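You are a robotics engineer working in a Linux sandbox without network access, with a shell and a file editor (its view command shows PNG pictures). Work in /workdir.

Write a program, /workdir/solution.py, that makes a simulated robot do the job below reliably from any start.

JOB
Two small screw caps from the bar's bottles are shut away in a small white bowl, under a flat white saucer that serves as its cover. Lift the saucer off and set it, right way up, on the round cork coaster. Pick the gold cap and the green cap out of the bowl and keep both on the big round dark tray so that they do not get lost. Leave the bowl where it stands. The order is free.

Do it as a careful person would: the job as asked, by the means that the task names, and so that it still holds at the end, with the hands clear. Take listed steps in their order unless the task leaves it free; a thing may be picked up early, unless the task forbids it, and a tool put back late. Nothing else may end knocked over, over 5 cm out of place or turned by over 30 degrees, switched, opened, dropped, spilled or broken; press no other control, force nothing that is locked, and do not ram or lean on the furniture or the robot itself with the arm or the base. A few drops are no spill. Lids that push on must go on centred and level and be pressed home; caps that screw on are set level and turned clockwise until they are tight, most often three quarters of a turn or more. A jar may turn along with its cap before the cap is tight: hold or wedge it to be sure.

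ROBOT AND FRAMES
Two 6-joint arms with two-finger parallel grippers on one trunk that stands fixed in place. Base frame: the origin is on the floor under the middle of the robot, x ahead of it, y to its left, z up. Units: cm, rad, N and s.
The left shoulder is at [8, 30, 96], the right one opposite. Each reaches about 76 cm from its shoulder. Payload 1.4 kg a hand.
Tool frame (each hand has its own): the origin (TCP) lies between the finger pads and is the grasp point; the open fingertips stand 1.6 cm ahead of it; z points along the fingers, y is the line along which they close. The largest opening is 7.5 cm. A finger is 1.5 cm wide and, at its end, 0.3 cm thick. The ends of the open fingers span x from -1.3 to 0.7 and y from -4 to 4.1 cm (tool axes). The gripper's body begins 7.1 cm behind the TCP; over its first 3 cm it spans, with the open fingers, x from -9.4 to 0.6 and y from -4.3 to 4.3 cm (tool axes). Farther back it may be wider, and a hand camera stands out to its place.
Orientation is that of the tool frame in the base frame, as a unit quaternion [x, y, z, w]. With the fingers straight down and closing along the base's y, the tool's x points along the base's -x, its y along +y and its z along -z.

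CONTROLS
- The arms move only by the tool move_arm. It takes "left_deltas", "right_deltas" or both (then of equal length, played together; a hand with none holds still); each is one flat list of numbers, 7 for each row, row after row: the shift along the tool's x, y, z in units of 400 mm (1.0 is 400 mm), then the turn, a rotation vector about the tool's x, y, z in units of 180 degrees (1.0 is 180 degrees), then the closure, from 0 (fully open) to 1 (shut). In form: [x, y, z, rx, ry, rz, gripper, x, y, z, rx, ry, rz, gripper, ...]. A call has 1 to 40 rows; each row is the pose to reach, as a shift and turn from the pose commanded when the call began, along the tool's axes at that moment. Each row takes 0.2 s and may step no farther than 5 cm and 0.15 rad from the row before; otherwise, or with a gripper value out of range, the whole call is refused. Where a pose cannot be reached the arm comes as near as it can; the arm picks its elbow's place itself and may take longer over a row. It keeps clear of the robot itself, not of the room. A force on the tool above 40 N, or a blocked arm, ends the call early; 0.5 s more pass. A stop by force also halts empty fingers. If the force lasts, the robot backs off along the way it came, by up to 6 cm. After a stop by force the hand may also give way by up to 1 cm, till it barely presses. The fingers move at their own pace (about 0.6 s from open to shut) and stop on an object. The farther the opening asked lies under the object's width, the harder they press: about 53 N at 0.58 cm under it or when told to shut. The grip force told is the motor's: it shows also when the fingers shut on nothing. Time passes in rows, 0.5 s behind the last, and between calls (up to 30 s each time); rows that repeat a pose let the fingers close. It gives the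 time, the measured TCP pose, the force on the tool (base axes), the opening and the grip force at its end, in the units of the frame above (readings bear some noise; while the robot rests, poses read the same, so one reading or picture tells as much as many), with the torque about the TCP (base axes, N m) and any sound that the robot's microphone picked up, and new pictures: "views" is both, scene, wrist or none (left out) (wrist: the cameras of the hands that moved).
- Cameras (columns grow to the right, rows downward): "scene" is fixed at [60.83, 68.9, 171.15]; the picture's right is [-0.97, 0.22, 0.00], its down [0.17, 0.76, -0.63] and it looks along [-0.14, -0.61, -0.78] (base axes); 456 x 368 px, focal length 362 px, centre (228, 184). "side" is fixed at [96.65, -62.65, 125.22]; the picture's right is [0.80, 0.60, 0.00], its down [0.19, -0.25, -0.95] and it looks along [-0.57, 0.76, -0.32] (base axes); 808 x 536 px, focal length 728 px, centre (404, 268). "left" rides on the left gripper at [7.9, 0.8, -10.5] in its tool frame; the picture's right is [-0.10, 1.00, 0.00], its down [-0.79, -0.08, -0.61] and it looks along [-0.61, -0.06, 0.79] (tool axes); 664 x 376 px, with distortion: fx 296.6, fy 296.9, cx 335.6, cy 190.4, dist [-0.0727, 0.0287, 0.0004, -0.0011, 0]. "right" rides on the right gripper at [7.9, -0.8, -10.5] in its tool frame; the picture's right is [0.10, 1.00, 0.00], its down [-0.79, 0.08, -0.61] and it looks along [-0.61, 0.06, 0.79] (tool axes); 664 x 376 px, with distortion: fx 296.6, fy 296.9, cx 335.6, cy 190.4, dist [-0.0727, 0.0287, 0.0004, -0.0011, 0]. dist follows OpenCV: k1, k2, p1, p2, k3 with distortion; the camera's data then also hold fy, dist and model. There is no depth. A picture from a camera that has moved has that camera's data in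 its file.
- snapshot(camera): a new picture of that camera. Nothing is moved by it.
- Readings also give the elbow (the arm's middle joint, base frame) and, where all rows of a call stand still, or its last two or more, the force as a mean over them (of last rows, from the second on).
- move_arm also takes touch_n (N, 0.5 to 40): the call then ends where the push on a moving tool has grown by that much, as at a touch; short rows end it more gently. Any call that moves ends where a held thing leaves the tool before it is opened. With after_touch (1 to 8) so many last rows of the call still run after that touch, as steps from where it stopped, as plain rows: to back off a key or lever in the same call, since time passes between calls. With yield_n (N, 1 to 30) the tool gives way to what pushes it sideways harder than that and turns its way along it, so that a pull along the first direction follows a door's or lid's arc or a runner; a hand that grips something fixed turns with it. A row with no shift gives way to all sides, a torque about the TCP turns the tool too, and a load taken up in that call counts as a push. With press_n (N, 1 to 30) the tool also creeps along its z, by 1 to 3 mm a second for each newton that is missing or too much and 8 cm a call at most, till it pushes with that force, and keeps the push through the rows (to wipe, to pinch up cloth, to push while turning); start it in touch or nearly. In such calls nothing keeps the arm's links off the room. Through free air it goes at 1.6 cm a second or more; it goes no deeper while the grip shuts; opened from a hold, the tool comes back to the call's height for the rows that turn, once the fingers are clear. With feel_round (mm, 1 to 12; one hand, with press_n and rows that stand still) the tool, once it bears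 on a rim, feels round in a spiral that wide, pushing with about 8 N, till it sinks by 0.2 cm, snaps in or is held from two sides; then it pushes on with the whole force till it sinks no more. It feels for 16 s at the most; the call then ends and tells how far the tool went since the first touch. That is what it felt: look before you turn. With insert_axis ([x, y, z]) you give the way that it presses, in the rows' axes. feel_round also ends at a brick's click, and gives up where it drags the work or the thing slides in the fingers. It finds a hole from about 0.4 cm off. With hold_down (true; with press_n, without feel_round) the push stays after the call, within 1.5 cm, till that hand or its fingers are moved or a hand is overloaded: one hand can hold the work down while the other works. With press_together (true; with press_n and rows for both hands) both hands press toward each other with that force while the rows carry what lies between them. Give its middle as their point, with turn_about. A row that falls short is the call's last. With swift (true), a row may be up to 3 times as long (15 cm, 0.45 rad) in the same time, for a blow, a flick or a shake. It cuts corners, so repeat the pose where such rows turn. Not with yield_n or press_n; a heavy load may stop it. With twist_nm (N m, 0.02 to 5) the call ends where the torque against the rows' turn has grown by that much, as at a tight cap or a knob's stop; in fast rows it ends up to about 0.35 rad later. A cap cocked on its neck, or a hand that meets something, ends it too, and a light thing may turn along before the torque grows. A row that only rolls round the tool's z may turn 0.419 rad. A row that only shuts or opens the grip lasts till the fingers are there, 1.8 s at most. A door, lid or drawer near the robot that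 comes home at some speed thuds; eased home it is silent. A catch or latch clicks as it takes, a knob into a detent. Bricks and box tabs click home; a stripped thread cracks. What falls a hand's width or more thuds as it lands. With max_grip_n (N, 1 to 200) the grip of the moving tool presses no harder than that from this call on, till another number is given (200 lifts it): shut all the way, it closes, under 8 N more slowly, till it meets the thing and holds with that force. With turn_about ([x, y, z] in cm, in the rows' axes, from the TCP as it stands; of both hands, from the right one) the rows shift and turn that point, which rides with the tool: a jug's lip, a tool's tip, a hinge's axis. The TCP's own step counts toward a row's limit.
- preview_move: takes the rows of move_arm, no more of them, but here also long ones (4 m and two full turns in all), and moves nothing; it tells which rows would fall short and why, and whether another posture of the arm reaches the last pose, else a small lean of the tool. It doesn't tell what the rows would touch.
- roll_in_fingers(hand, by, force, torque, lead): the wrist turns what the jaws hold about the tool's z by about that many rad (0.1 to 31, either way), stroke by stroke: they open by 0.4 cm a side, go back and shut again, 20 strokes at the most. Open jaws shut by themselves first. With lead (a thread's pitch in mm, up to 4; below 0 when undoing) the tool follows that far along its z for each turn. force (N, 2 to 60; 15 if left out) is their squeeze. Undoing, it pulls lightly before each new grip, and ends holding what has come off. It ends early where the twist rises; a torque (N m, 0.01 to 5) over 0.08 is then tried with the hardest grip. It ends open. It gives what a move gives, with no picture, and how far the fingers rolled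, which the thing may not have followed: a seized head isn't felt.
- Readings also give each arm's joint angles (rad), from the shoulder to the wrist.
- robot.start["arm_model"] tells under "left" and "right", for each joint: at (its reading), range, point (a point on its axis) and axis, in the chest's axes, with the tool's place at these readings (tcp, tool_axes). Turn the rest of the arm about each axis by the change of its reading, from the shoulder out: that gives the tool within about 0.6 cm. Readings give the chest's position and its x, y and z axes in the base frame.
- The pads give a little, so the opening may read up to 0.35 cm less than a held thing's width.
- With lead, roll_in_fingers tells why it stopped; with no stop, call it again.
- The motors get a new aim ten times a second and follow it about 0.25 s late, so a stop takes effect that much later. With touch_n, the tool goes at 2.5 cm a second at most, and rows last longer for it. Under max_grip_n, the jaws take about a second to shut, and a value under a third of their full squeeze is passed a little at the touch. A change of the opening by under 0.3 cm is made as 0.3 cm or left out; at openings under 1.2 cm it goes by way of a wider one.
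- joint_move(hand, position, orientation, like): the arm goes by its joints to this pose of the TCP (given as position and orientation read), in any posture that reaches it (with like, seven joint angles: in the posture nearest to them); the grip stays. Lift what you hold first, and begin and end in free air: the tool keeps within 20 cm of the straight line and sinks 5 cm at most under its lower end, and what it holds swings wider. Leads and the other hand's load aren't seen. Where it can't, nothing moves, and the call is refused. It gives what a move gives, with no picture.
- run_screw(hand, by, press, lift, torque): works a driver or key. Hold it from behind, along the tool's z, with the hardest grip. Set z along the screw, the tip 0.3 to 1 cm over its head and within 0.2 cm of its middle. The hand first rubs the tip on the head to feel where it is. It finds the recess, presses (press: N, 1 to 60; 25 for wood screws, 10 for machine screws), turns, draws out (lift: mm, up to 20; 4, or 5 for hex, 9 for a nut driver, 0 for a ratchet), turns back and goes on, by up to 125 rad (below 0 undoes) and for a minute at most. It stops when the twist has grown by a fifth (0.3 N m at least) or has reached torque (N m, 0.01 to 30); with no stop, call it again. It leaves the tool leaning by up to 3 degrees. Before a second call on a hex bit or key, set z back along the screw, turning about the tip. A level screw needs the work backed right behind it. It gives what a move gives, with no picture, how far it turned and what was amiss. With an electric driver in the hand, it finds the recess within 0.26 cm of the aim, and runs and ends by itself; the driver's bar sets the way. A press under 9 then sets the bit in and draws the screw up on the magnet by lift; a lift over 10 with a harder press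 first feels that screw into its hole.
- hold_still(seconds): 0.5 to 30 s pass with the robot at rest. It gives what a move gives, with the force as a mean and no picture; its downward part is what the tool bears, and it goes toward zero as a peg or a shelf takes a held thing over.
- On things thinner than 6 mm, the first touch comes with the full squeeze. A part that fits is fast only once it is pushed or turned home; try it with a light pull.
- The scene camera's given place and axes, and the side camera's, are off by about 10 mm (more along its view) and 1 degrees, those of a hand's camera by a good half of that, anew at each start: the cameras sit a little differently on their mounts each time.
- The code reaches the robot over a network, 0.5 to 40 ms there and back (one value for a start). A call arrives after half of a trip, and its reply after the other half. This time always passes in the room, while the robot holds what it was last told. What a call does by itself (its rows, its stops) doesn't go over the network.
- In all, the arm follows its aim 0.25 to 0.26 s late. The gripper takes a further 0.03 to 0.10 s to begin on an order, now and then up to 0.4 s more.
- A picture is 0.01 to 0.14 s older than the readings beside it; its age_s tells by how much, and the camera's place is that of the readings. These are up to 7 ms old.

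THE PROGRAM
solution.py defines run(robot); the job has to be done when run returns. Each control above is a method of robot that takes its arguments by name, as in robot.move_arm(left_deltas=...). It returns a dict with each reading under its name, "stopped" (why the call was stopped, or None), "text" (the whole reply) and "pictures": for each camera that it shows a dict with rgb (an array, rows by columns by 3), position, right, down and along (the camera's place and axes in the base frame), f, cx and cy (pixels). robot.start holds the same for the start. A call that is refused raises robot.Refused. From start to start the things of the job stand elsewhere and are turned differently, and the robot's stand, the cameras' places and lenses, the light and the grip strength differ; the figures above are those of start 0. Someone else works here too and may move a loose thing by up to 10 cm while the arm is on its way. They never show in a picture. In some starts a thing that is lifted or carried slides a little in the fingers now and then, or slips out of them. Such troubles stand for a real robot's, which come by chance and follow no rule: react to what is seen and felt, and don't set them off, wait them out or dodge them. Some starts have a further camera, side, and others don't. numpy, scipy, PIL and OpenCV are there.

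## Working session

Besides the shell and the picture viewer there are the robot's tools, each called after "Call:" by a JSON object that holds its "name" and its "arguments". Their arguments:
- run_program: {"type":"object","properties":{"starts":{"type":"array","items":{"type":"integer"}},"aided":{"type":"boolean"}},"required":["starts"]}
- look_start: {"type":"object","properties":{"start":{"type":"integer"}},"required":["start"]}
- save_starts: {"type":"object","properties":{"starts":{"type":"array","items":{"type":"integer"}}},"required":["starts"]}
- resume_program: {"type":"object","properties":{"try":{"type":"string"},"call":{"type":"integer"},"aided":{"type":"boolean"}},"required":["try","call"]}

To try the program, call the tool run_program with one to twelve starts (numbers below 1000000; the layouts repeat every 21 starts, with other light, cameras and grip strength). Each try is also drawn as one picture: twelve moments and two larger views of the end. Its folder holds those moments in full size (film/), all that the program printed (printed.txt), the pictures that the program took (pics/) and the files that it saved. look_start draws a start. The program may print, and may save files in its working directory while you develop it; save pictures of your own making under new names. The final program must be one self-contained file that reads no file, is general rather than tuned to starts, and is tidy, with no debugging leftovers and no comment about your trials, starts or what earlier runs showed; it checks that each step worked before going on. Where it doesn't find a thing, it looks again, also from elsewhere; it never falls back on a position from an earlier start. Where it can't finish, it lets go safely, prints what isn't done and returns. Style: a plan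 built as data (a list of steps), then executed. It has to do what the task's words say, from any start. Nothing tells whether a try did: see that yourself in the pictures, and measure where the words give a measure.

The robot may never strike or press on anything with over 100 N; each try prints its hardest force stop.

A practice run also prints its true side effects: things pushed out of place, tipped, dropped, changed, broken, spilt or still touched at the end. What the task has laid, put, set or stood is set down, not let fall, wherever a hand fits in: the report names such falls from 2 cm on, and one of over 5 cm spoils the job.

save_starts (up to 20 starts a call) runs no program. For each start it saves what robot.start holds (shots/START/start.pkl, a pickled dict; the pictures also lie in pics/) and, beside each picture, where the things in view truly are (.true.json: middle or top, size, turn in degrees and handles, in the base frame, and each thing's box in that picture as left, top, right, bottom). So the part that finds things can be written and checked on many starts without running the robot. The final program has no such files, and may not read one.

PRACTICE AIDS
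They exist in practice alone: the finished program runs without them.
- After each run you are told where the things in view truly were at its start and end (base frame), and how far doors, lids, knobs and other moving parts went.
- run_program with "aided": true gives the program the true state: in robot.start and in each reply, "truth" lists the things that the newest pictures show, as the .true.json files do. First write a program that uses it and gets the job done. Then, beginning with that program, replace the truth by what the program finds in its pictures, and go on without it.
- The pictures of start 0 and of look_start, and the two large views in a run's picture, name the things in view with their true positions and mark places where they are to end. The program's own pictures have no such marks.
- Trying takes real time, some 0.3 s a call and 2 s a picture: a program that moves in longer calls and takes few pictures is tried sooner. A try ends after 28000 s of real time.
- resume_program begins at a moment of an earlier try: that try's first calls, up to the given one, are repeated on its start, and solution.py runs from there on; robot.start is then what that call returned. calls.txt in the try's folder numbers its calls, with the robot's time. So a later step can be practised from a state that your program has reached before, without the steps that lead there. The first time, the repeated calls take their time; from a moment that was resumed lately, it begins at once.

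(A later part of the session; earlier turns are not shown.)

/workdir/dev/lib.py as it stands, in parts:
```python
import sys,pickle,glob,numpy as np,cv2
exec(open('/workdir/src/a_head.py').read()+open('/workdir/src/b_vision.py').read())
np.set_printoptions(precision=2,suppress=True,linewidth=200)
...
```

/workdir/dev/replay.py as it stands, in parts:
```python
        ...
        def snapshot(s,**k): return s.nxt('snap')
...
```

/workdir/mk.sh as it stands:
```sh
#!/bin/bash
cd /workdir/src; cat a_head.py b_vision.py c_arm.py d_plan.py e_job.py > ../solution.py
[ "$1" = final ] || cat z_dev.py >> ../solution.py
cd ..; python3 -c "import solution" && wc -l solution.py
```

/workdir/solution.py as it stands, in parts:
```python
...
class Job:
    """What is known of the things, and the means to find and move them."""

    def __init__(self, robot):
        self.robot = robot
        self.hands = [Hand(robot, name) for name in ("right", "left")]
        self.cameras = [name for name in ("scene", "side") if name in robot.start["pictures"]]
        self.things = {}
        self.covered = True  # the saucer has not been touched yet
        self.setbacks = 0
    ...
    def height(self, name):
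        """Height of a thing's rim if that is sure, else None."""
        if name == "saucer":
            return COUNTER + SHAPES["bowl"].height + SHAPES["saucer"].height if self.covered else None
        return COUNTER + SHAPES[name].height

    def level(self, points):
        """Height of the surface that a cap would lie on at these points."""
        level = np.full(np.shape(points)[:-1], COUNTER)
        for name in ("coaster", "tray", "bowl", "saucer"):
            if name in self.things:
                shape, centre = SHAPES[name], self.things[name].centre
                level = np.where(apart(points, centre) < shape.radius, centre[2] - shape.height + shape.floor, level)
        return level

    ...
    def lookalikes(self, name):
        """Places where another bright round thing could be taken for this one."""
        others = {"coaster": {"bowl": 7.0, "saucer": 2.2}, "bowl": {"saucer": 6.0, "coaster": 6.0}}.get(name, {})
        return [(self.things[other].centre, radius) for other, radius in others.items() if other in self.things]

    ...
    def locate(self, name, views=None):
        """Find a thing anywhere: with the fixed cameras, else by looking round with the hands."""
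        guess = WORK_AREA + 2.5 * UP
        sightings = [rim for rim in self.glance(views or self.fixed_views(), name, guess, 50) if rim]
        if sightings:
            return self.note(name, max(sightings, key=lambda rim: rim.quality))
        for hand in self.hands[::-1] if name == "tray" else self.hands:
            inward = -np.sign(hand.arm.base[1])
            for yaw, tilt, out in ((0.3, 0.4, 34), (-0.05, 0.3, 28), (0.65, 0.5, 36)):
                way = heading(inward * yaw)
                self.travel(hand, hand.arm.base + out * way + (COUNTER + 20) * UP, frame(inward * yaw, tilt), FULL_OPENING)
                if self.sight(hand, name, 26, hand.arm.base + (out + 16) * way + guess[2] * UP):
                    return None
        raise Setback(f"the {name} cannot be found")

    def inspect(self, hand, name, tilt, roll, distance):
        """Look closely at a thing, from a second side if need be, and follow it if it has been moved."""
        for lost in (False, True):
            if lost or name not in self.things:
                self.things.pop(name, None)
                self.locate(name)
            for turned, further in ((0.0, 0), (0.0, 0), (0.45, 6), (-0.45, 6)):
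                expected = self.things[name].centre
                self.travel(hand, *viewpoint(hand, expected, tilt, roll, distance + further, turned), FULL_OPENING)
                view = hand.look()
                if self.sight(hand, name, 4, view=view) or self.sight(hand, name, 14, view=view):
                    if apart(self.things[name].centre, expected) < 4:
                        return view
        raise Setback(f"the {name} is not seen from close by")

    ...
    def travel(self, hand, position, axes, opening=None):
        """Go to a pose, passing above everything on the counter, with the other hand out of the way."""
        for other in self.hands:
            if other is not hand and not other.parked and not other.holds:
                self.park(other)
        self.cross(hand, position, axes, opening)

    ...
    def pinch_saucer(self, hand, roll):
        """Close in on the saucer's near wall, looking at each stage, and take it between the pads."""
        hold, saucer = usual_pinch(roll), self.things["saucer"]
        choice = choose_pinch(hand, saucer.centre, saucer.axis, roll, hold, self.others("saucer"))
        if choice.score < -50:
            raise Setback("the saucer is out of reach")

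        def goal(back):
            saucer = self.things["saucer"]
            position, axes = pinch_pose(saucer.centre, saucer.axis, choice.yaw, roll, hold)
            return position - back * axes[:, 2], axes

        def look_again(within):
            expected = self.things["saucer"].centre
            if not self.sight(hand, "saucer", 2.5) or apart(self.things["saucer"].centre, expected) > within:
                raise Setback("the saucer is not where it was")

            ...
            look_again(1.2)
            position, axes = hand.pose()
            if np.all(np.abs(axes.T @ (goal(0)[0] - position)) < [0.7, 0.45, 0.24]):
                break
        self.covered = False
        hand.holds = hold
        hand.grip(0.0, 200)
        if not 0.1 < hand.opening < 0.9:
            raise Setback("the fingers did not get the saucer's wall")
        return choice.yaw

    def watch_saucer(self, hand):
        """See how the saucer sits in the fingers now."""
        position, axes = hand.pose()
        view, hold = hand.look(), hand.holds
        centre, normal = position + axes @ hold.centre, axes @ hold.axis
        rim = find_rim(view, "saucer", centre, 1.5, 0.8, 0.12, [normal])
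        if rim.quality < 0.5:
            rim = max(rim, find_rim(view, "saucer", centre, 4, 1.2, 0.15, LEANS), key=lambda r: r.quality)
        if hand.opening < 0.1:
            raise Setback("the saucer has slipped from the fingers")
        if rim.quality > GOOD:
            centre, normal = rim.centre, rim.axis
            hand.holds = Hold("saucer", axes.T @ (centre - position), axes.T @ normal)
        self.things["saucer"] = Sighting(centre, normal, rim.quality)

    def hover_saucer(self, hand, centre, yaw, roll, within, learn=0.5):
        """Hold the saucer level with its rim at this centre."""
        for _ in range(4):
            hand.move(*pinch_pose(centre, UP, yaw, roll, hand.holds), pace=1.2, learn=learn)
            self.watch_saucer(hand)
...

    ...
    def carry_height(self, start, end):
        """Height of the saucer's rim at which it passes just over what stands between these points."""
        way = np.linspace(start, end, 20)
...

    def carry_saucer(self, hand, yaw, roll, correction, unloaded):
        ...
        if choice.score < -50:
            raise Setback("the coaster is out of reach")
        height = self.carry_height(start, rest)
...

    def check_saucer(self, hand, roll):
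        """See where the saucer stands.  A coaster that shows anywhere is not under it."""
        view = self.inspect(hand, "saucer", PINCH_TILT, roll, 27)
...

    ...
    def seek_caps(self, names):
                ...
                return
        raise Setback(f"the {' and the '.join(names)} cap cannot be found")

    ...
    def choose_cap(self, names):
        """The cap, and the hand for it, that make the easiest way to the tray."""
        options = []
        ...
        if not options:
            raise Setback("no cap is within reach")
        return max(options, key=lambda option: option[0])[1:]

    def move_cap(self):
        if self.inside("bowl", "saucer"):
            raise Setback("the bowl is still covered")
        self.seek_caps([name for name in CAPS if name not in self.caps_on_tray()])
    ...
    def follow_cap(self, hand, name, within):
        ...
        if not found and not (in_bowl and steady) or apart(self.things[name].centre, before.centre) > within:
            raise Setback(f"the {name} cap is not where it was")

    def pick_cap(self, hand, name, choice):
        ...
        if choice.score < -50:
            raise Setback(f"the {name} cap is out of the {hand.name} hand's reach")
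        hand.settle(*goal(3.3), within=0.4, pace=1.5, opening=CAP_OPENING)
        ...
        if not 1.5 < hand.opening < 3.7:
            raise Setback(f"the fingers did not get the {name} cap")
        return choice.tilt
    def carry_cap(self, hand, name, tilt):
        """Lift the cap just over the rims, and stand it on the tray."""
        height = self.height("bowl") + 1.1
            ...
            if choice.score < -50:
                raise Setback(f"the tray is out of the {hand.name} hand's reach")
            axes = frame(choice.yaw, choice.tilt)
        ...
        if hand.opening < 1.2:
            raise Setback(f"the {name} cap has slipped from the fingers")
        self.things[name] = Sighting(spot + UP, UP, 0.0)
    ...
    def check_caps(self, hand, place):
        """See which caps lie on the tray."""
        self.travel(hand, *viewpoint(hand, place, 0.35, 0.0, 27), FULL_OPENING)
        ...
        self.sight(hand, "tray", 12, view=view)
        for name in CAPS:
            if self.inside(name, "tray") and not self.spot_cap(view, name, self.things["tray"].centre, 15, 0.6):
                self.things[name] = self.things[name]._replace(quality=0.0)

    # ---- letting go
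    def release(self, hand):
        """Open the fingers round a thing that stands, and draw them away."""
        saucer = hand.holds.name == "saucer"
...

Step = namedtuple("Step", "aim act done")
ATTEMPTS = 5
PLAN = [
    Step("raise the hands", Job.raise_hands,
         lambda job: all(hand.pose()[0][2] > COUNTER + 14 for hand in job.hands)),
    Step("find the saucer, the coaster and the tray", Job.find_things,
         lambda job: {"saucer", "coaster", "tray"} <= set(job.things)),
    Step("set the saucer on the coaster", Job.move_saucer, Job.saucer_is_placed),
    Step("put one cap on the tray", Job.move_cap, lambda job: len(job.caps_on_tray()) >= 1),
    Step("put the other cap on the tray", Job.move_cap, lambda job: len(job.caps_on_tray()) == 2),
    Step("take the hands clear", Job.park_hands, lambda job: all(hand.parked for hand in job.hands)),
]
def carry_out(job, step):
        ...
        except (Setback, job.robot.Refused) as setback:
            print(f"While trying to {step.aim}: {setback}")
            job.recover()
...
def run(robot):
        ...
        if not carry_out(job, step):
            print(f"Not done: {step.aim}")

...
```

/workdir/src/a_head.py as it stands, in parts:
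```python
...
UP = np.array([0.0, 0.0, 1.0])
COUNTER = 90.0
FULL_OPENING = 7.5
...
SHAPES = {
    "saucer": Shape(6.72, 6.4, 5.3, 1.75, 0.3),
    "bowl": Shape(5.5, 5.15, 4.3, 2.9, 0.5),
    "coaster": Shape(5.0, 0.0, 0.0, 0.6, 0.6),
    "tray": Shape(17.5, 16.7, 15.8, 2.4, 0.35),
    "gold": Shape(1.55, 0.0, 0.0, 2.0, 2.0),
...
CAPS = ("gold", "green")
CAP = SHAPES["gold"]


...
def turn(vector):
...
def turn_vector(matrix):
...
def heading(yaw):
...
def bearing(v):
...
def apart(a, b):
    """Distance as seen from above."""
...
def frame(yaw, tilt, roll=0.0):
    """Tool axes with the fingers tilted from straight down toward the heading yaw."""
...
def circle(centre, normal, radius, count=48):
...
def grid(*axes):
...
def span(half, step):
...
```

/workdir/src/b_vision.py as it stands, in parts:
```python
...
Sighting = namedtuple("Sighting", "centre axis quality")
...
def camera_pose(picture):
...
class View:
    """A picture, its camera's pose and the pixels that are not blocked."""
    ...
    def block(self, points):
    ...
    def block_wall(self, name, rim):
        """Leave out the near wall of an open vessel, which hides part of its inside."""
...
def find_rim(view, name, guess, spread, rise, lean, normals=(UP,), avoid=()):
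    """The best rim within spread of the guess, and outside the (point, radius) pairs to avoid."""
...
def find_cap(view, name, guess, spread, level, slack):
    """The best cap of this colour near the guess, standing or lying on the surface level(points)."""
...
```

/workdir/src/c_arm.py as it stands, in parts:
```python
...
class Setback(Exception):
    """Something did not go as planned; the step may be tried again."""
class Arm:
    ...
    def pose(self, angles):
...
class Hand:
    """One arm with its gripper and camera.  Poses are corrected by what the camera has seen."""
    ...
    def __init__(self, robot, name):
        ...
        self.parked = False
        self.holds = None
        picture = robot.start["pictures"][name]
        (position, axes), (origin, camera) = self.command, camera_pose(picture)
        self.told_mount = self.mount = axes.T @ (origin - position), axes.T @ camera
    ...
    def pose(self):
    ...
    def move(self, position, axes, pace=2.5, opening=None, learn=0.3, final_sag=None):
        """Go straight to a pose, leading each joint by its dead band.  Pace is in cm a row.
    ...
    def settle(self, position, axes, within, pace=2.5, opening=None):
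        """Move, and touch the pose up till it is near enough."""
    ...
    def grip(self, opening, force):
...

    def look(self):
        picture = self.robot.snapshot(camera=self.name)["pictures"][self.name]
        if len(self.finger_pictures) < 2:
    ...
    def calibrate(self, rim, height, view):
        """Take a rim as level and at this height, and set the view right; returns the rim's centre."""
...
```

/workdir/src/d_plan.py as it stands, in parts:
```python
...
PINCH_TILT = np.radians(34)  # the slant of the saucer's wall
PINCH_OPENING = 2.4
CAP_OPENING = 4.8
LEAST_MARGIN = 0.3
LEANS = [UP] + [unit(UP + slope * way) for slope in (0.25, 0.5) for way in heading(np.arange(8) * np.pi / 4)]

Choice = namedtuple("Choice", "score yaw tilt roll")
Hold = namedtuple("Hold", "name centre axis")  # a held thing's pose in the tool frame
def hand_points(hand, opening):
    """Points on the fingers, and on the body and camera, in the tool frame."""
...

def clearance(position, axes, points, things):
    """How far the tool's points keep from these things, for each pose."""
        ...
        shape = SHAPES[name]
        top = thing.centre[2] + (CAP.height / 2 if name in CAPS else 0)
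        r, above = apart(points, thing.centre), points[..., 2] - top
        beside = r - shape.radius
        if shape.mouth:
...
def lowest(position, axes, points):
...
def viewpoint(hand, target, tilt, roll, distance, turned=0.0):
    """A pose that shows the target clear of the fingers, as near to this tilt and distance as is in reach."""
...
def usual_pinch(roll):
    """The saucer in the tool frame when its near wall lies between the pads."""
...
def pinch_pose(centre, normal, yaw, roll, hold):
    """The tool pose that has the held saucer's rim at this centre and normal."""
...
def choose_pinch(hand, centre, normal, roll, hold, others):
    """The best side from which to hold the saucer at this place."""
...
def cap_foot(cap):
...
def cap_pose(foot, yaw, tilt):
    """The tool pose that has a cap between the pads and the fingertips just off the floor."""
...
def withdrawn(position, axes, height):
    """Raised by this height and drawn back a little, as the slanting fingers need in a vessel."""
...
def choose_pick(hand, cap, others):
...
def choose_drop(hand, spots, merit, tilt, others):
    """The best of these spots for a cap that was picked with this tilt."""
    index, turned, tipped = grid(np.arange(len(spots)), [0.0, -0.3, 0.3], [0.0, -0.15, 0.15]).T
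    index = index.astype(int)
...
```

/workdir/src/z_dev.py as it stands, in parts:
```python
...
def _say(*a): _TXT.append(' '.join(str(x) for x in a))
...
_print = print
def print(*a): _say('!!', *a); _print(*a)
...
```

```bash
cd /workdir && cp -r src dev/src_008 && cat > src/e_job.py <<'EOF'
# ---------------------------------------------------------------- the job

GOOD = 0.33  # the least quality of a sighting that is believed
FAINT = 0.22  # the least quality of one that is still kept clear of
WORK_AREA = np.array([55.0, 0.0, COUNTER + 2.5])


def best_of(sightings):
    return max(sightings, key=lambda sighting: sighting.quality, default=Sighting(WORK_AREA, UP, 0.0))


class Job:
    """What is known of the things, and the means to find and move them."""

    def __init__(self, robot):
        self.robot = robot
        self.hands = [Hand(robot, name) for name in ("right", "left")]
        self.cameras = [name for name in ("scene", "side") if name in robot.start["pictures"]]
        self.shifts = {}  # what makes a fixed camera agree with the hand about the coaster
        self.things = {}
        self.misses = []  # places where a close look did not bear out a fixed camera
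        self.covered = True  # the saucer has not been touched yet
        self.setbacks = 0

    # ---- what is where

    def height(self, name):
        """Height of a thing's rim if that is sure, else None."""
        if name == "saucer":
            return COUNTER + BOWL.height + SAUCER.height if self.covered else None
        return COUNTER + SHAPES[name].height

    def level(self, points):
        """Height of the surface that a cap would lie on at these points."""
        level = np.full(np.shape(points)[:-1], COUNTER)
        for name in ("coaster", "tray", "bowl", "saucer"):
            if name in self.things:
                shape, centre = SHAPES[name], self.things[name].centre
                level = np.where(apart(points, centre) < shape.radius, centre[2] - shape.height + shape.floor, level)
        return level

    def others(self, *names):
        return {name: thing for name, thing in self.things.items() if name not in names}

    def seen(self, name):
        return name in self.things and self.things[name].quality > GOOD

    def inside(self, name, vessel):
        return (name in self.things and vessel in self.things
                and apart(self.things[name].centre, self.things[vessel].centre) < SHAPES[vessel].mouth)

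    def note(self, name, sighting):
        """Keep a sighting.  What lies in or under the thing is taken to have moved with it."""
        if name in ("bowl", "tray"):
            for cap in CAPS:
                if self.inside(cap, name):
                    shift = sighting.centre - self.things[name].centre
                    self.things[cap] = self.things[cap]._replace(centre=self.things[cap].centre + shift)
        if name == "saucer" and self.covered:
            self.things["bowl"] = sighting._replace(centre=np.r_[sighting.centre[:2], self.height("bowl")])
        self.things[name] = sighting

    def lookalikes(self, name):
        """Places where another bright round thing could be taken for this one."""
        others = {"coaster": {"bowl": 7.0, "saucer": 2.2}, "bowl": {"saucer": 6.0, "coaster": 6.0}}.get(name, {})
        return [(self.things[other].centre, radius) for other, radius in others.items() if other in self.things]

    def hide_saucer(self, view, margin):
        saucer = self.things["saucer"]
        view.block(np.vstack([circle(saucer.centre, saucer.axis, SAUCER.radius + margin),
                              circle(saucer.centre - SAUCER.height * saucer.axis, saucer.axis, SAUCER.bed)]))

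    # ---- looking with the fixed cameras

    def fixed_view(self, camera):
        picture = self.robot.snapshot(camera=camera)["pictures"][camera]
        origin, axes = camera_pose(picture)
        return View(picture, (origin + self.shifts.get(camera, 0), axes))

    def glance(self, view, name, guess, spread, avoid=()):
        """Where a fixed camera sees a thing."""
        height = self.height(name) or guess[2]
        rim = find_rim(view, name, np.r_[guess[:2], height], spread, 1.6, 0.02, avoid=[*avoid, *self.lookalikes(name)])
        sight = rim.centre - view.origin
        return rim._replace(centre=rim.centre + sight * (height - rim.centre[2]) / sight[2], axis=UP)

    def mark_coaster(self):
        """Have the fixed cameras show the coaster where the hand has just seen it."""
        centre, self.shifts = self.things["coaster"].centre, {}
        for camera in self.cameras:
            rim = self.glance(self.fixed_view(camera), "coaster", centre, 6)
            if rim.quality > GOOD:
                self.shifts[camera] = centre - rim.centre

    def moved_coaster(self):
        """The coaster's new place if the fixed cameras show that it has been moved, else None."""
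        centre, rims = self.things["coaster"].centre, []
        for camera in self.shifts:
            view = self.fixed_view(camera)
            self.hide_saucer(view, 0.5)
            rims.append(self.glance(view, "coaster", centre, 12))
        rim = best_of(rims)
        return rim if rim.quality > 0.42 and apart(rim.centre, centre) > 1.2 else None

    # ---- looking with the hands

    def sight(self, hand, name, spread, guess=None, view=None):
        """Find a thing with the hand's camera; a near thing that stands level also corrects the hand."""
        view = view or hand.look()
        guess = self.things[name].centre if guess is None else guess
        height = self.height(name)
        if height is None:
            rim = find_rim(view, name, guess, spread, 1.2, 0.1, [self.things[name].axis if name in self.things else UP])
            if rim.quality < 0.55:
                rim = best_of([rim, find_rim(view, name, guess, min(spread, 8), 1.2, 0.15, LEANS)])
        else:
            if name == "coaster" and "saucer" in self.things:
                self.hide_saucer(view, 0.2)
            rim = find_rim(view, name, np.r_[guess[:2], height], spread, *hand.doubt, avoid=self.lookalikes(name))
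        if rim.quality < GOOD:
            return False
        if height is not None:
            whole = name != "tray" and apart(rim.centre, view.pivot) < 16
            centre = hand.calibrate(rim, height, view) if whole else np.r_[rim.centre[:2], height]
            rim = Sighting(centre, UP, rim.quality)
        self.note(name, rim)
        return True

    def locate(self, name, views):
        """Find a thing anywhere: with the fixed cameras, else by looking round with the hands."""
        avoid = [(place, 6.0) for missed, place in self.misses if missed == name]
        rim = best_of([self.glance(view, name, WORK_AREA, 48, avoid) for view in views])
        if rim.quality > GOOD:
            self.note(name, rim)
            return
        for hand in self.hands[::-1] if name == "tray" else self.hands:
            inward = -np.sign(hand.arm.base[1])
            for yaw, tilt, out in ((0.3, 0.4, 34), (-0.05, 0.3, 28), (0.65, 0.5, 36)):
                way = heading(inward * yaw)
                self.travel(hand, hand.arm.base + out * way + (COUNTER + 20) * UP, frame(inward * yaw, tilt), FULL_OPENING)
                if self.sight(hand, name, 26, hand.arm.base + (out + 16) * way + WORK_AREA[2] * UP):
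                    return
        raise Setback(f"the {name} cannot be found")

    def find_things(self):
        missing = [name for name in ("saucer", "bowl", "coaster", "tray") if name not in self.things]
        views = [self.fixed_view(camera) for camera in self.cameras] if missing else []
        for name in missing:
            if name not in self.things:
                self.locate(name, views)

    def inspect(self, hand, name, tilt, roll, distance):
        """Look closely at a thing, from a second side if need be, and follow it if it has been moved."""
        for _ in range(2):
            self.find_things()
            for turned, further in ((0.0, 0), (0.0, 3), (0.45, 6), (-0.45, 6)):
                expected = self.things[name].centre
                self.travel(hand, *viewpoint(hand, expected, tilt, roll, distance + further, turned), FULL_OPENING)
                view = hand.look()
                if self.sight(hand, name, 4.5, view=view) or self.sight(hand, name, 14, view=view):
                    if apart(self.things[name].centre, expected) < 5:
                        return view
            self.misses.append((name, self.things.pop(name).centre))
        raise Setback(f"the {name} is not seen from close by")

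    # ---- moving about

    def travel(self, hand, position, axes, opening=None):
        """Go to a pose, passing above everything on the counter, with the other hand out of the way."""
        for other in self.hands:
            if other is not hand and not other.parked:
                self.park(other)
        self.cross(hand, position, axes, opening)

    def cross(self, hand, position, axes, opening=None):
        safe = 5.5 + max([thing.centre[2] for thing in self.things.values()], default=COUNTER + 5)
        start, start_axes = hand.pose()
        if apart(start, position) > 8:
            if start[2] < safe - 1:
                hand.move(withdrawn(start, start_axes, safe - start[2]), start_axes)
            if position[2] < safe - 1:
                hand.move(withdrawn(position, axes, safe - position[2]), axes, opening=opening)
        hand.move(position, axes, opening=opening)

    def park(self, hand):
        yaw = 0.6 * np.sign(hand.arm.base[1])
        self.cross(hand, hand.arm.base + 30 * heading(yaw) + (COUNTER + 16) * UP, frame(yaw, 0.35), FULL_OPENING)
        hand.parked = True

    def park_hands(self):
        for hand in self.hands:
            position, axes = hand.pose()
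            if position[2] < COUNTER + 7:
                hand.move(np.r_[position[:2], COUNTER + 11], axes)
            if not hand.parked:
                self.park(hand)

    def hands_are_clear(self):
        return all(hand.parked and hand.pose()[0][2] > COUNTER + 14 for hand in self.hands)

    # ---- the saucer

    def move_saucer(self):
        self.find_things()
        hand, roll = self.choose_saucer_hand()
        if not self.covered and not self.seen("saucer"):
            self.check_saucer(hand, roll)
            return
        self.inspect(hand, "coaster", PINCH_TILT, roll, 24)
        correction = hand.lean, hand.rise
        self.mark_coaster()
        self.inspect(hand, "saucer", PINCH_TILT, roll, 25)
        yaw = self.pinch_saucer(hand, roll)
        self.lift_saucer(hand, yaw, roll)
        self.carry_saucer(hand, yaw, roll, correction)
        self.check_saucer(hand, roll)

    def saucer_rest(self):
        """Where the saucer's rim is to be: over the coaster, and not against the bowl."""
        coaster, bowl = self.things["coaster"].centre, self.things["bowl"].centre
        overlap = max(SAUCER.radius + BOWL.radius + 0.3 - apart(coaster, bowl), 0)
        return coaster + SAUCER.height * UP + overlap * heading(bearing(coaster - bowl))

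    def choose_saucer_hand(self):
        saucer, others, options = self.things["saucer"], self.others("saucer", "coaster"), []
        for hand in self.hands:
            roll = np.sign(hand.arm.base[1]) * np.pi / 2 * (-1) ** (self.setbacks // 3)
            ends = (saucer.centre, saucer.axis), (self.saucer_rest(), UP)
            score = sum(choose_pinch(hand, *end, roll, usual_pinch(roll), others).score for end in ends)
            options.append((score, hand, roll))
        return max(options, key=lambda option: option[0])[1:]

    def pinch_saucer(self, hand, roll):
        """Close in on the saucer's near wall, looking at each stage, and take it between the pads."""
        hold, saucer = usual_pinch(roll), self.things["saucer"]
        choice = choose_pinch(hand, saucer.centre, saucer.axis, roll, hold, self.others("saucer"))
        if choice.score < OUT_OF_REACH:
            raise Setback("the saucer is out of reach")

        def goal(back):
            saucer = self.things["saucer"]
            position, axes = pinch_pose(saucer.centre, saucer.axis, choice.yaw, roll, hold)
            return position - back * axes[:, 2], axes

        def look_again(within):
            expected = self.things["saucer"].centre
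            if not self.sight(hand, "saucer", 2.5) or apart(self.things["saucer"].centre, expected) > within:
                raise Setback("the saucer is not where it was")

        low = lowest(*goal(0), hand_points(hand, PINCH_OPENING)[0]) < COUNTER + 0.3
        self.travel(hand, *goal(6), 1.7 if low else PINCH_OPENING)
        look_again(3.0)
        hand.settle(*goal(2.3), within=0.35, pace=1.2)
        look_again(1.2)
        for _ in range(4):
            hand.move(*goal(0), pace=0.7, learn=0.0)
            look_again(1.2)
            position, axes = hand.pose()
            if np.all(np.abs(axes.T @ (goal(0)[0] - position)) < [0.7, 0.45, 0.24]):
                break
        self.covered = False
        hand.take(hold, 200)
        if not 0.1 < hand.opening < 0.9:
            raise Setback("the fingers did not get the saucer's wall")
        return choice.yaw

    def watch_saucer(self, hand):
        """See how the saucer sits in the fingers now."""
        if not hand.has_load():
            raise Setback("the saucer has slipped from the fingers")
        position, axes = hand.pose()
        view, hold = hand.look(), hand.holds
        centre, normal = position + axes @ hold.centre, axes @ hold.axis
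        rim = find_rim(view, "saucer", centre, 1.5, 0.8, 0.12, [normal])
        if rim.quality < 0.5:
            rim = best_of([rim, find_rim(view, "saucer", centre, 4, 1.2, 0.15, LEANS)])
        if rim.quality > GOOD:
            centre, normal = rim.centre, rim.axis
            hand.holds = Hold("saucer", axes.T @ (centre - position), axes.T @ normal)
        self.things["saucer"] = Sighting(centre, normal, 0.0)

    def hover_saucer(self, hand, centre, yaw, roll, within):
        """Hold the saucer level with its rim at this centre."""
        for _ in range(4):
            hand.move(*pinch_pose(centre, UP, yaw, roll, hand.holds), pace=1.5, learn=0.5)
            self.watch_saucer(hand)
            saucer = self.things["saucer"]
            if np.all(np.abs(saucer.centre - centre) < within) and saucer.axis[2] > np.cos(0.05):
                return

    def carry_height(self, start, end):
        """Height of the saucer's rim at which it passes just over what stands between these points."""
        way = np.linspace(start, end, 20)
        tops = [top(name, thing) for name, thing in self.others("saucer").items()
                if apart(way, thing.centre).min() < SHAPES[name].radius + SAUCER.radius - 0.5]
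        return max(tops + [self.height("coaster")]) + SAUCER.height + 1.2

    def lift_saucer(self, hand, yaw, roll):
        centre = self.things["saucer"].centre
        position, axes = hand.pose()
        hand.move(position + 2.4 * UP, axes, pace=0.8, learn=0.8)
        self.watch_saucer(hand)
        height = self.carry_height(centre, self.saucer_rest())
        self.hover_saucer(hand, np.r_[centre[:2], height], yaw, roll, [1.5, 1.5, 0.45])

    def carry_saucer(self, hand, yaw, roll, correction):
        """Carry the saucer low over the counter, stage by stage, and set it on the coaster."""
        for _ in range(8):
            self.things["coaster"] = self.moved_coaster() or self.things["coaster"]
            here, rest = self.things["saucer"].centre, self.saucer_rest()
            height = self.carry_height(here, rest)
            if apart(here, rest) < 0.8 and here[2] < height + 1.0:
                break
            choice = choose_pinch(hand, rest, UP, roll, hand.holds, self.others("saucer", "coaster"))
            if choice.score < OUT_OF_REACH:
                raise Setback("the coaster is out of reach")
            if here[2] < height - 0.8:
                self.hover_saucer(hand, np.r_[here[:2], height], yaw, roll, [1.5, 1.5, 0.45])
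            share = 13 / apart(here, rest) if apart(here, rest) > 15 else 1.0
            if share == 1.0:
                hand.lean, hand.rise = correction
            yaw += share * (choice.yaw - yaw)
            stage = np.r_[(here + share * (rest - here))[:2], height]
            self.hover_saucer(hand, stage, yaw, roll, [0.35, 0.35, 0.7] if share == 1.0 else [1.5, 1.5, 0.7])
        else:
            raise Setback("the saucer does not come over the coaster")
        hand.lower(*pinch_pose(rest, UP, yaw, roll, hand.holds))
        self.release(hand)

    def check_saucer(self, hand, roll):
        """See where the saucer stands.  A coaster that shows anywhere is not under it."""
        view = self.inspect(hand, "saucer", PINCH_TILT, roll, 27)
        if not self.sight(hand, "coaster", 13, view=view):
            elsewhere = self.moved_coaster()
            if elsewhere:
                self.travel(hand, *viewpoint(hand, elsewhere.centre, 0.4, 0.0, 25))
                self.sight(hand, "coaster", 4, elsewhere.centre)

    def saucer_is_placed(self):
        saucer, coaster = self.things.get("saucer"), self.things.get("coaster")
        return bool(self.seen("saucer") and coaster and not self.covered
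                    and apart(saucer.centre, coaster.centre) < 2.0 and saucer.axis[2] > np.cos(0.1))

    # ---- the caps

    def caps_on_tray(self):
        return [name for name in CAPS if self.seen(name) and self.inside(name, "tray")]

    def caps_left(self):
        return [name for name in CAPS if name not in self.caps_on_tray()]

    def move_cap(self):
        self.find_things()
        if self.inside("bowl", "saucer"):
            raise Setback("the bowl is still covered")
        self.seek_caps()
        names = [name for name in self.caps_left() if self.seen(name)]
        if names:
            name, hand, choice = self.choose_cap(names)
            if hand.parked and self.inside(name, "bowl"):
                self.inspect(hand, "bowl", 0.3, 0.0, 21)
            tilt = self.pick_cap(hand, name, choice)
            self.carry_cap(hand, name, tilt)
            self.check_caps(hand, self.things[name].centre)

    def spot_cap(self, view, name, guess, spread, slack):
        """The best sighting of a cap in a picture."""
        for vessel in ("bowl", "tray"):
            view.block_wall(vessel, self.things[vessel].centre)
        return find_cap(view, name, np.r_[guess[:2], self.level(guess)], spread, self.level, slack)

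    def seek_caps(self):
        """Look for the caps that are left: where they were last, in the bowl, around it and on the tray."""
        bowl, tray, names = self.things["bowl"].centre, self.things["tray"].centre, self.caps_left()
        last = [self.things.pop(name).centre for name in names if name in self.things]
        across = heading(bearing(tray - bowl))
        for place in last + [bowl, bowl + 10 * across, tray, bowl - 10 * across, bowl - [9, 0, 0]]:
            hand = min(self.hands, key=lambda hand: apart(place, hand.arm.base) + 4 * hand.parked)
            if apart(place, bowl) < BOWL.radius:
                view = self.inspect(hand, "bowl", 0.3, 0.0, 21)
                place, spread, slack = self.things["bowl"].centre, BOWL.bed - 1.0, 0.0
            else:
                self.travel(hand, *viewpoint(hand, place, 0.3, 0.0, 27), FULL_OPENING)
                view, spread, slack = hand.look(), 16, 0.6
                self.sight(hand, "bowl", 3, view=view)
            caps = {name: self.spot_cap(view, name, place, spread, slack) for name in names}
            if best_of(caps.values()).quality > GOOD:
                self.things.update({name: cap for name, cap in caps.items() if cap.quality > FAINT})
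                return
        raise Setback(f"the {' and the '.join(names)} cap cannot be found")

    def plan_drop(self, hand, name, tilt):
        """A free spot well inside the tray or, if that is too far, one on the way for the other hand."""
        tray, bowl = self.things["tray"].centre, self.things["bowl"].centre
        offsets = grid(span(12, 1.5), span(12, 1.5), [0.0])
        offsets = offsets[apart(offsets, 0) <= 12]
        spots = np.vstack([tray + offsets, bowl + 13 * heading(bearing(tray - bowl))])
        spots[:, 2] = self.level(spots)
        merit = np.r_[-0.015 * apart(offsets, 0) ** 2 + 0.2 * np.minimum(offsets[:, 0] + 5, 0), -25.0]
        return choose_drop(hand, spots, merit, tilt, self.others(name))

    def choose_cap(self, names):
        """The cap, and the hand for it, that make the easiest way to the tray."""
        options = []
        for name in names:
            for hand in self.hands:
                pick = choose_pick(hand, self.things[name], self.others(name))
                if pick.score > OUT_OF_REACH:
                    drop = self.plan_drop(hand, name, pick.tilt)[1]
                    score = pick.score + drop.score - 0.05 * apart(self.things[name].centre, 0) - 0.6 * hand.parked
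                    options.append((score, name, hand, pick))
        if not options:
            raise Setback("no cap is within reach")
        return max(options, key=lambda option: option[0])[1:]

    def follow_cap(self, hand, name, within):
        """Look again at the cap that the hand is nearing; in the bowl it may be partly hidden."""
        view, expected = hand.look(), self.things[name].centre
        in_bowl = self.inside(name, "bowl")
        bowl_seen = self.sight(hand, "bowl", min(within, 3), view=view)
        in_seen_bowl = in_bowl and bowl_seen
        cap = self.spot_cap(view, name, self.things[name].centre, within, 0.0 if in_seen_bowl else 0.6)
        if cap.quality > (0.5 if in_seen_bowl else GOOD):
            self.things[name] = cap
        if not (cap.quality > GOOD or in_seen_bowl) or apart(self.things[name].centre, expected) > within:
            raise Setback(f"the {name} cap is not where it was")

    def pick_cap(self, hand, name, choice):
        def goal(above):
            position, axes = cap_pose(cap_foot(self.things[name]), choice.yaw, choice.tilt)
            return withdrawn(position, axes, above), axes

        def viewing_height():
            """The more the hand tilts, the lower its camera hangs."""
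            return 3.3 + max(0.0, 11 * (choice.tilt - 0.7))

        position, axes = goal(viewing_height() + 4)
        self.travel(hand, position - 2 * heading(choice.yaw), axes, FULL_OPENING)
        self.follow_cap(hand, name, 4.0)
        choice = choose_pick(hand, self.things[name], self.others(name))
        if choice.score < OUT_OF_REACH:
            raise Setback(f"the {name} cap is out of the {hand.name} hand's reach")
        hand.settle(*goal(viewing_height()), within=0.4, pace=1.5, opening=CAP_OPENING)
        self.follow_cap(hand, name, 1.5)
        hand.move(*goal(1.6), pace=0.7)
        for _ in range(3):
            hand.move(*goal(0), pace=0.5, learn=0.0)
            if np.all(np.abs(hand.pose()[0] - goal(0)[0]) < 0.35):
                break
        position, axes = hand.pose()
        hand.take(Hold(name, axes.T @ (cap_foot(self.things[name]) - position) * [1, 0, 1], axes[2]), 15)
        if not hand.has_load() or hand.opening > 3.9:
            raise Setback(f"the fingers did not get the {name} cap")
        return choice.tilt

    def carry_cap(self, hand, name, tilt):
        """Lift the cap just over the rims, and stand it on the tray."""
        height = self.height("bowl") + 1.4
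        position, axes = hand.pose()
        hand.settle(withdrawn(position, axes, height - cap_foot(self.things[name])[2]), axes, within=0.3, pace=1.0)
        for _ in range(3):
            if not hand.has_load():
                raise Setback(f"the {name} cap has slipped from the fingers")
            spot, choice = self.plan_drop(hand, name, tilt)
            if choice.score < OUT_OF_REACH:
                raise Setback(f"the tray is out of the {hand.name} hand's reach")
            axes = frame(choice.yaw, choice.tilt)
            position = spot - axes @ hand.holds.centre
            hand.move(withdrawn(position, axes, height - spot[2]), axes, pace=2.0)
            expected = self.things["tray"].centre
            if not self.sight(hand, "tray", 12):
                self.note("tray", best_of([self.things["tray"]._replace(quality=GOOD)] + [
                    self.glance(self.fixed_view(camera), "tray", expected, 14) for camera in self.cameras]))
            if apart(self.things["tray"].centre, expected) < 2.0:
                break
        hand.move(position + 1.2 * UP, axes, pace=1.0, learn=0.0)
        hand.lower(position, axes)
        self.release(hand)

    def check_caps(self, hand, place):
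        """See which caps lie on the tray."""
        self.travel(hand, *viewpoint(hand, place, 0.35, 0.0, 27), FULL_OPENING)
        view = hand.look()
        self.sight(hand, "tray", 12, view=view)
        for name in CAPS:
            if self.inside(name, "tray"):
                cap = self.spot_cap(view, name, self.things["tray"].centre, 15, 0.6)
                self.things[name] = cap if cap.quality > GOOD else self.things[name]._replace(quality=0.0)

    # ---- letting go

    def let_go(self, hand):
        """Take the held thing to be where the hand is, till it has been seen."""
        position, axes = hand.pose()
        name, centre = hand.holds.name, position + axes @ hand.holds.centre
        hand.holds, hand.sag = None, hand.unloaded
        self.things[name] = Sighting(centre if name == "saucer" else centre + UP, UP, 0.0)

    def release(self, hand):
        """Open the fingers round a thing that stands, and draw them away."""
        saucer = hand.holds.name == "saucer"
        self.let_go(hand)
        hand.grip(PINCH_OPENING if saucer else CAP_OPENING, 200)
        position, axes = hand.pose()
        hand.move(position - 4 * axes[:, 2] if saucer else withdrawn(position, axes, 4), axes, pace=0.8, learn=0.0)

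    def put_back(self, hand):
        """Set the held thing down where it was taken from."""
        (position, axes), (here, here_axes) = hand.source, hand.pose()
        if apart(here, position) > 2:
            above = max(here[2], position[2] + 3.6)
            hand.move(np.r_[here[:2], above], here_axes, pace=1.0)
            hand.move(np.r_[position[:2], above], axes, pace=1.5)
        if np.linalg.norm(here - position) > 0.6:
            hand.move(position, axes, pace=0.5, learn=0.0, final_sag=hand.unloaded)
        self.release(hand)

    def recover(self):
        """After a setback: set down what is still held, and get the hands clear."""
        self.setbacks += 1
        for hand in self.hands:
            position, axes = hand.pose()
            if hand.holds and hand.has_load():
                self.put_back(hand)
                continue
            if hand.holds:
                self.let_go(hand)
            if COUNTER < position[2] < COUNTER + 9:
                hand.move(position - 5 * axes[:, 2] + UP, axes, pace=1.0, learn=0.0)


# ---------------------------------------------------------------- the plan

Step = namedtuple("Step", "aim act done")
ATTEMPTS = 8

PLAN = [
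    Step("raise the hands", Job.park_hands, Job.hands_are_clear),
    Step("find the saucer, the coaster and the tray", Job.find_things,
         lambda job: {"saucer", "coaster", "tray"} <= set(job.things)),
    Step("set the saucer on the coaster", Job.move_saucer, Job.saucer_is_placed),
    Step("put one cap on the tray", Job.move_cap, lambda job: len(job.caps_on_tray()) >= 1),
    Step("put the other cap on the tray", Job.move_cap, lambda job: len(job.caps_on_tray()) == 2),
    Step("take the hands clear", Job.park_hands, Job.hands_are_clear),
]


def carry_out(job, step):
    """Try a step till its check holds, recovering from each setback."""
    troubled = False
    for attempt in range(ATTEMPTS + 1):
        try:
            if troubled:
                job.recover()
                troubled = False
            if step.done(job) or attempt == ATTEMPTS:
                break
            step.act(job)
        except (Setback, job.robot.Refused) as setback:
            print(f"While trying to {step.aim}: {setback}")
            troubled = True
    return step.done(job)


def run(robot):
    job = Job(robot)
    for step in PLAN:
        if not carry_out(job, step):
            print(f"Not done: {step.aim}")
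EOF
python3 - <<'EOF'
p='/workdir/src/a_head.py'; s=open(p).read()
s=s.replace('CAP = SHAPES["gold"]\n','SAUCER, BOWL, CAP = SHAPES["saucer"], SHAPES["bowl"], SHAPES["gold"]\n')
open(p,'w').write(s)
p='/workdir/src/c_arm.py'; s=open(p).read()
s=s.replace("""        self.holds = None
        picture""","""        self.holds = None
        self.source, self.unloaded = self.command, self.sag  # pose and sag when the held thing was taken
        picture""")
s=s.replace("""    def look(self):
""","""    def take(self, hold, force):
        self.holds, self.source, self.unloaded = hold, self.pose(), self.sag
        self.grip(0.0, force)

    def has_load(self):
        return self.opening > (0.1 if self.holds.name == "saucer" else 1.2)

    def lower(self, position, axes):
        \"\"\"Ease the held thing onto what lies under it, handing its weight over on the way.\"\"\"
        self.move(position - 0.2 * UP, axes, pace=0.35, learn=0.0, final_sag=self.unloaded)
        if self.pose()[0][2] > position[2] + 1.6:
            raise Setback("something is in the way under the load")

    def look(self):
""")
open(p,'w').write(s)
p='/workdir/src/d_plan.py'; s=open(p).read()
s=s.replace("LEAST_MARGIN = 0.3\n","LEAST_MARGIN = 0.3\nOUT_OF_REACH = -50  # a choice that scores less cannot be carried out\n")
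s=s.replace("""def clearance(position""","""def top(name, thing):
    return thing.centre[2] + (CAP.height / 2 if name in CAPS else 0)


def clearance(position""")
s=s.replace("""        top = thing.centre[2] + (CAP.height / 2 if name in CAPS else 0)
        r, above = apart(points, thing.centre), points[..., 2] - top
""","""        r, above = apart(points, thing.centre), points[..., 2] - top(name, thing)
""")
s=s.replace("""    index, turned, tipped = grid(np.arange(len(spots))""","""    for name in CAPS:
        if name in others:
            merit = merit - 15 * np.clip(6.0 - apart(spots, others[name].centre), 0, 1)
    index, turned, tipped = grid(np.arange(len(spots))""")
open(p,'w').write(s)
EOF
./mk.sh
```

```text
1373 solution.py
```

```bash
cd /workdir && python3 - <<'EOF'
p='src/e_job.py'; s=open(p).read()
s=s.replace("""    def find_things(self):
        missing = [name for name in ("saucer", "bowl", "coaster", "tray") if name not in self.things]
        views = [self.fixed_view(camera) for camera in self.cameras] if missing else []
        for name in missing:
            if name not in self.things:
                self.locate(name, views)
""","""    def find_things(self, names=("saucer", "coaster", "tray")):
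        views = []
        for name in names:
            if name not in self.things:
                views = views or [self.fixed_view(camera) for camera in self.cameras]
                self.locate(name, views)
""")
s=s.replace("""            self.find_things()
            for turned""","""            self.find_things([name])
            for turned""")
s=s.replace("""        self.find_things()
        hand, roll = self.choose_saucer_hand()
""","""        self.find_things(["saucer", "bowl", "coaster"])
        hand, roll = self.choose_saucer_hand()
""")
s=s.replace("""        self.inspect(hand, "coaster", PINCH_TILT, roll, 24)
        correction = hand.lean, hand.rise
        self.mark_coaster()
""","""        if apart(self.things["saucer"].centre, self.things["coaster"].centre) > SAUCER.radius:
            self.inspect(hand, "coaster", PINCH_TILT, roll, 24)
            self.mark_coaster()
        correction = hand.lean, hand.rise
""")
s=s.replace("""        self.find_things()
        if self.inside("bowl", "saucer"):
            raise Setback("the bowl is still covered")
""","""        if self.covered or self.inside("bowl", "saucer"):
            raise Setback("the bowl is still covered")
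        self.find_things(["bowl", "tray"])
""")
s=s.replace("""        self.things[name] = Sighting(centre if name == "saucer" else centre + UP, UP, 0.0)
""","""        centre[2] = self.saucer_height(centre, centre) if name == "saucer" else self.level(centre) + CAP.height / 2
        self.things[name] = Sighting(centre, UP, 0.0)
""")
s=s.replace('''    def carry_height(self, start, end):
        """Height of the saucer's rim at which it passes just over what stands between these points."""''','''    def saucer_height(self, start, end):
        """Height of the saucer's rim at which it would touch what stands between these points."""''')
s=s.replace('''+ SAUCER.height + 1.2
''','''+ SAUCER.height
''')
s=s.replace("height = self.carry_height(centre, self.saucer_rest())","height = self.saucer_height(centre, self.saucer_rest()) + HEADROOM")
s=s.replace("height = self.carry_height(here, rest)","height = self.saucer_height(here, rest) + HEADROOM")
s=s.replace('''height = self.height("bowl") + 1.4''','''height = self.height("bowl") + HEADROOM''')
s=s.replace("WORK_AREA = ","HEADROOM = 1.35  # a load is carried just this far over the rims, so that it cannot fall far\nWORK_AREA = ")
open(p,'w').write(s)
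EOF
cat >> src/z_dev.py <<'EOF'
EOF
cat > src/z_fault.py <<'EOF'


# ======== development: faults of my own making, to exercise the recovery code
_run2 = run
def run(robot):
    rng = np.random.default_rng(int(abs(np.asarray(robot.start['pictures']['scene']['rgb'], float).sum())) + SEED)
    faults = FAULTS[rng.integers(len(FAULTS))].split('+'); done = set(); _print('FAULT', faults)
    def once(k):
        if k in faults and k not in done: done.add(k); return True
    def shift(job, name, ok, lo=4):
        for _ in range(999):
            d = rng.uniform(lo, 10) * heading(np.float64(rng.uniform(0, 6.28)))
            if ok(job.things[name].centre + d): break
        _print('shift', name, d); _say('FAULT shift', name, d); return d
    J = {k: getattr(Job, k) for k in dir(Job) if not k.startswith('__') or k == '__init__'}
    def init(s, r):
        J['__init__'](s, r)
        if 'noside' in faults: s.cameras = ['scene']
        if 'nofixed' in faults: s.cameras = []
    def mark(s):
        J['mark_coaster'](s)
        if once('coaster') or once('coaster_late') or once('coaster_after'):
            b = s.things['bowl'].centre; c = s.things['coaster']
            d = shift(s, 'coaster', lambda p: apart(p, b) > 13 and b[0] - 13 < p[0] < b[0] + 4.5 and p[1] > b[1] - 32, 3)
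            s.things['coaster'] = c._replace(centre=c.centre + d)
    def moved(s):
        if 'coaster_late' in faults and 'late' not in done:
            if apart(s.things['saucer'].centre, s.things['coaster'].centre) > 1: return None
            done.add('late')
        if 'coaster_after' in faults and any(h.holds for h in s.hands) and 'released' not in done: return None
        return J['moved_coaster'](s)
    def release(s, h): done.add('released'); J['release'](s, h)
    def pinch(s, h, roll):
        if once('bowl'):
            b = s.things['bowl'].centre; d = shift(s, 'saucer', lambda p: p[0] < b[0] + 4); t = s.things['saucer']; s.note('saucer', t._replace(centre=t.centre + d))
        return J['pinch_saucer'](s, h, roll)
    def pick(s, h, name, ch):
        if once('bowl2'):
            b = s.things['bowl']; d = shift(s, 'bowl', lambda p: p[0] < b.centre[0] + 3); s.note('bowl', b._replace(centre=b.centre + d))
        return J['pick_cap'](s, h, name, ch)
    def carry(s, h, name, tilt):
        if once('tray'):
            t = s.things['tray']; d = shift(s, 'tray', lambda p: p[0] < t.centre[0] + 3); s.note('tray', t._replace(centre=t.centre + d))
        return J['carry_cap'](s, h, name, tilt)
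    def drop(s, h, name, tilt):
        sp, ch = J['plan_drop'](s, h, name, tilt)
        if 'relay' in faults and h.name == 'right':
            b, t = s.things['bowl'].centre, s.things['tray'].centre; sp = (b + 13 * heading(bearing(t - b)))[None]
            if apart(sp[0], t) < 21: sp = b + np.array([[-8., 8, 0]])
            sp[:, 2] = s.level(sp); return choose_drop(h, sp, np.array([-25.]), tilt, s.others(name))
        return sp, ch
    Job.__init__, Job.mark_coaster, Job.moved_coaster, Job.release, Job.pinch_saucer, Job.pick_cap, Job.carry_cap, Job.plan_drop = init, mark, moved, release, pinch, pick, carry, drop
    mv = Hand.move
    def move(h, p, R, *a, **k):
        q, Q = h.pose()
        if h.holds and apart(p, q) > 6 and once('slipsaucer' if h.holds.name == 'saucer' else 'slipcap'):
            t = rng.uniform(0, 1) if h.holds.name == 'saucer' else rng.uniform(.05, .5); _print('slip at', round(t, 2))
            mv(h, q + t * (p - q), Q @ turn(t * turn_vector(Q.T @ R)), *a, **k)
            o = h.closure; h.grip(3.0 if h.holds.name == 'saucer' else 4.5, 200)
            if h.holds.name == 'saucer': q, Q = h.pose(); mv(h, q - 2 * Q[:, 2] + .5 * UP, Q, learn=0.)
            h.grip(0., 15); raise Setback('emulated slip')
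        return mv(h, p, R, *a, **k)
    Hand.move = move
    _run2(robot)
EOF
cat > mk.sh <<'EOF'
#!/bin/bash
# mk.sh final | mk.sh | mk.sh "['fault', ...]" [seed]
cd /workdir/src; cat a_head.py b_vision.py c_arm.py d_plan.py e_job.py > ../solution.py
[ "$1" = final ] || cat z_dev.py >> ../solution.py
if [ -n "$1" ] && [ "$1" != final ]; then echo -e "\nFAULTS = $1\nSEED = ${2:-0}" >> ../solution.py; cat z_fault.py >> ../solution.py; fi
cd ..; python3 -c "import solution" && wc -l solution.py
EOF
./mk.sh; python3 -m pyflakes solution.py 2>&1 | head
```

```text
1376 solution.py
python3.13: No module named pyflakes
```

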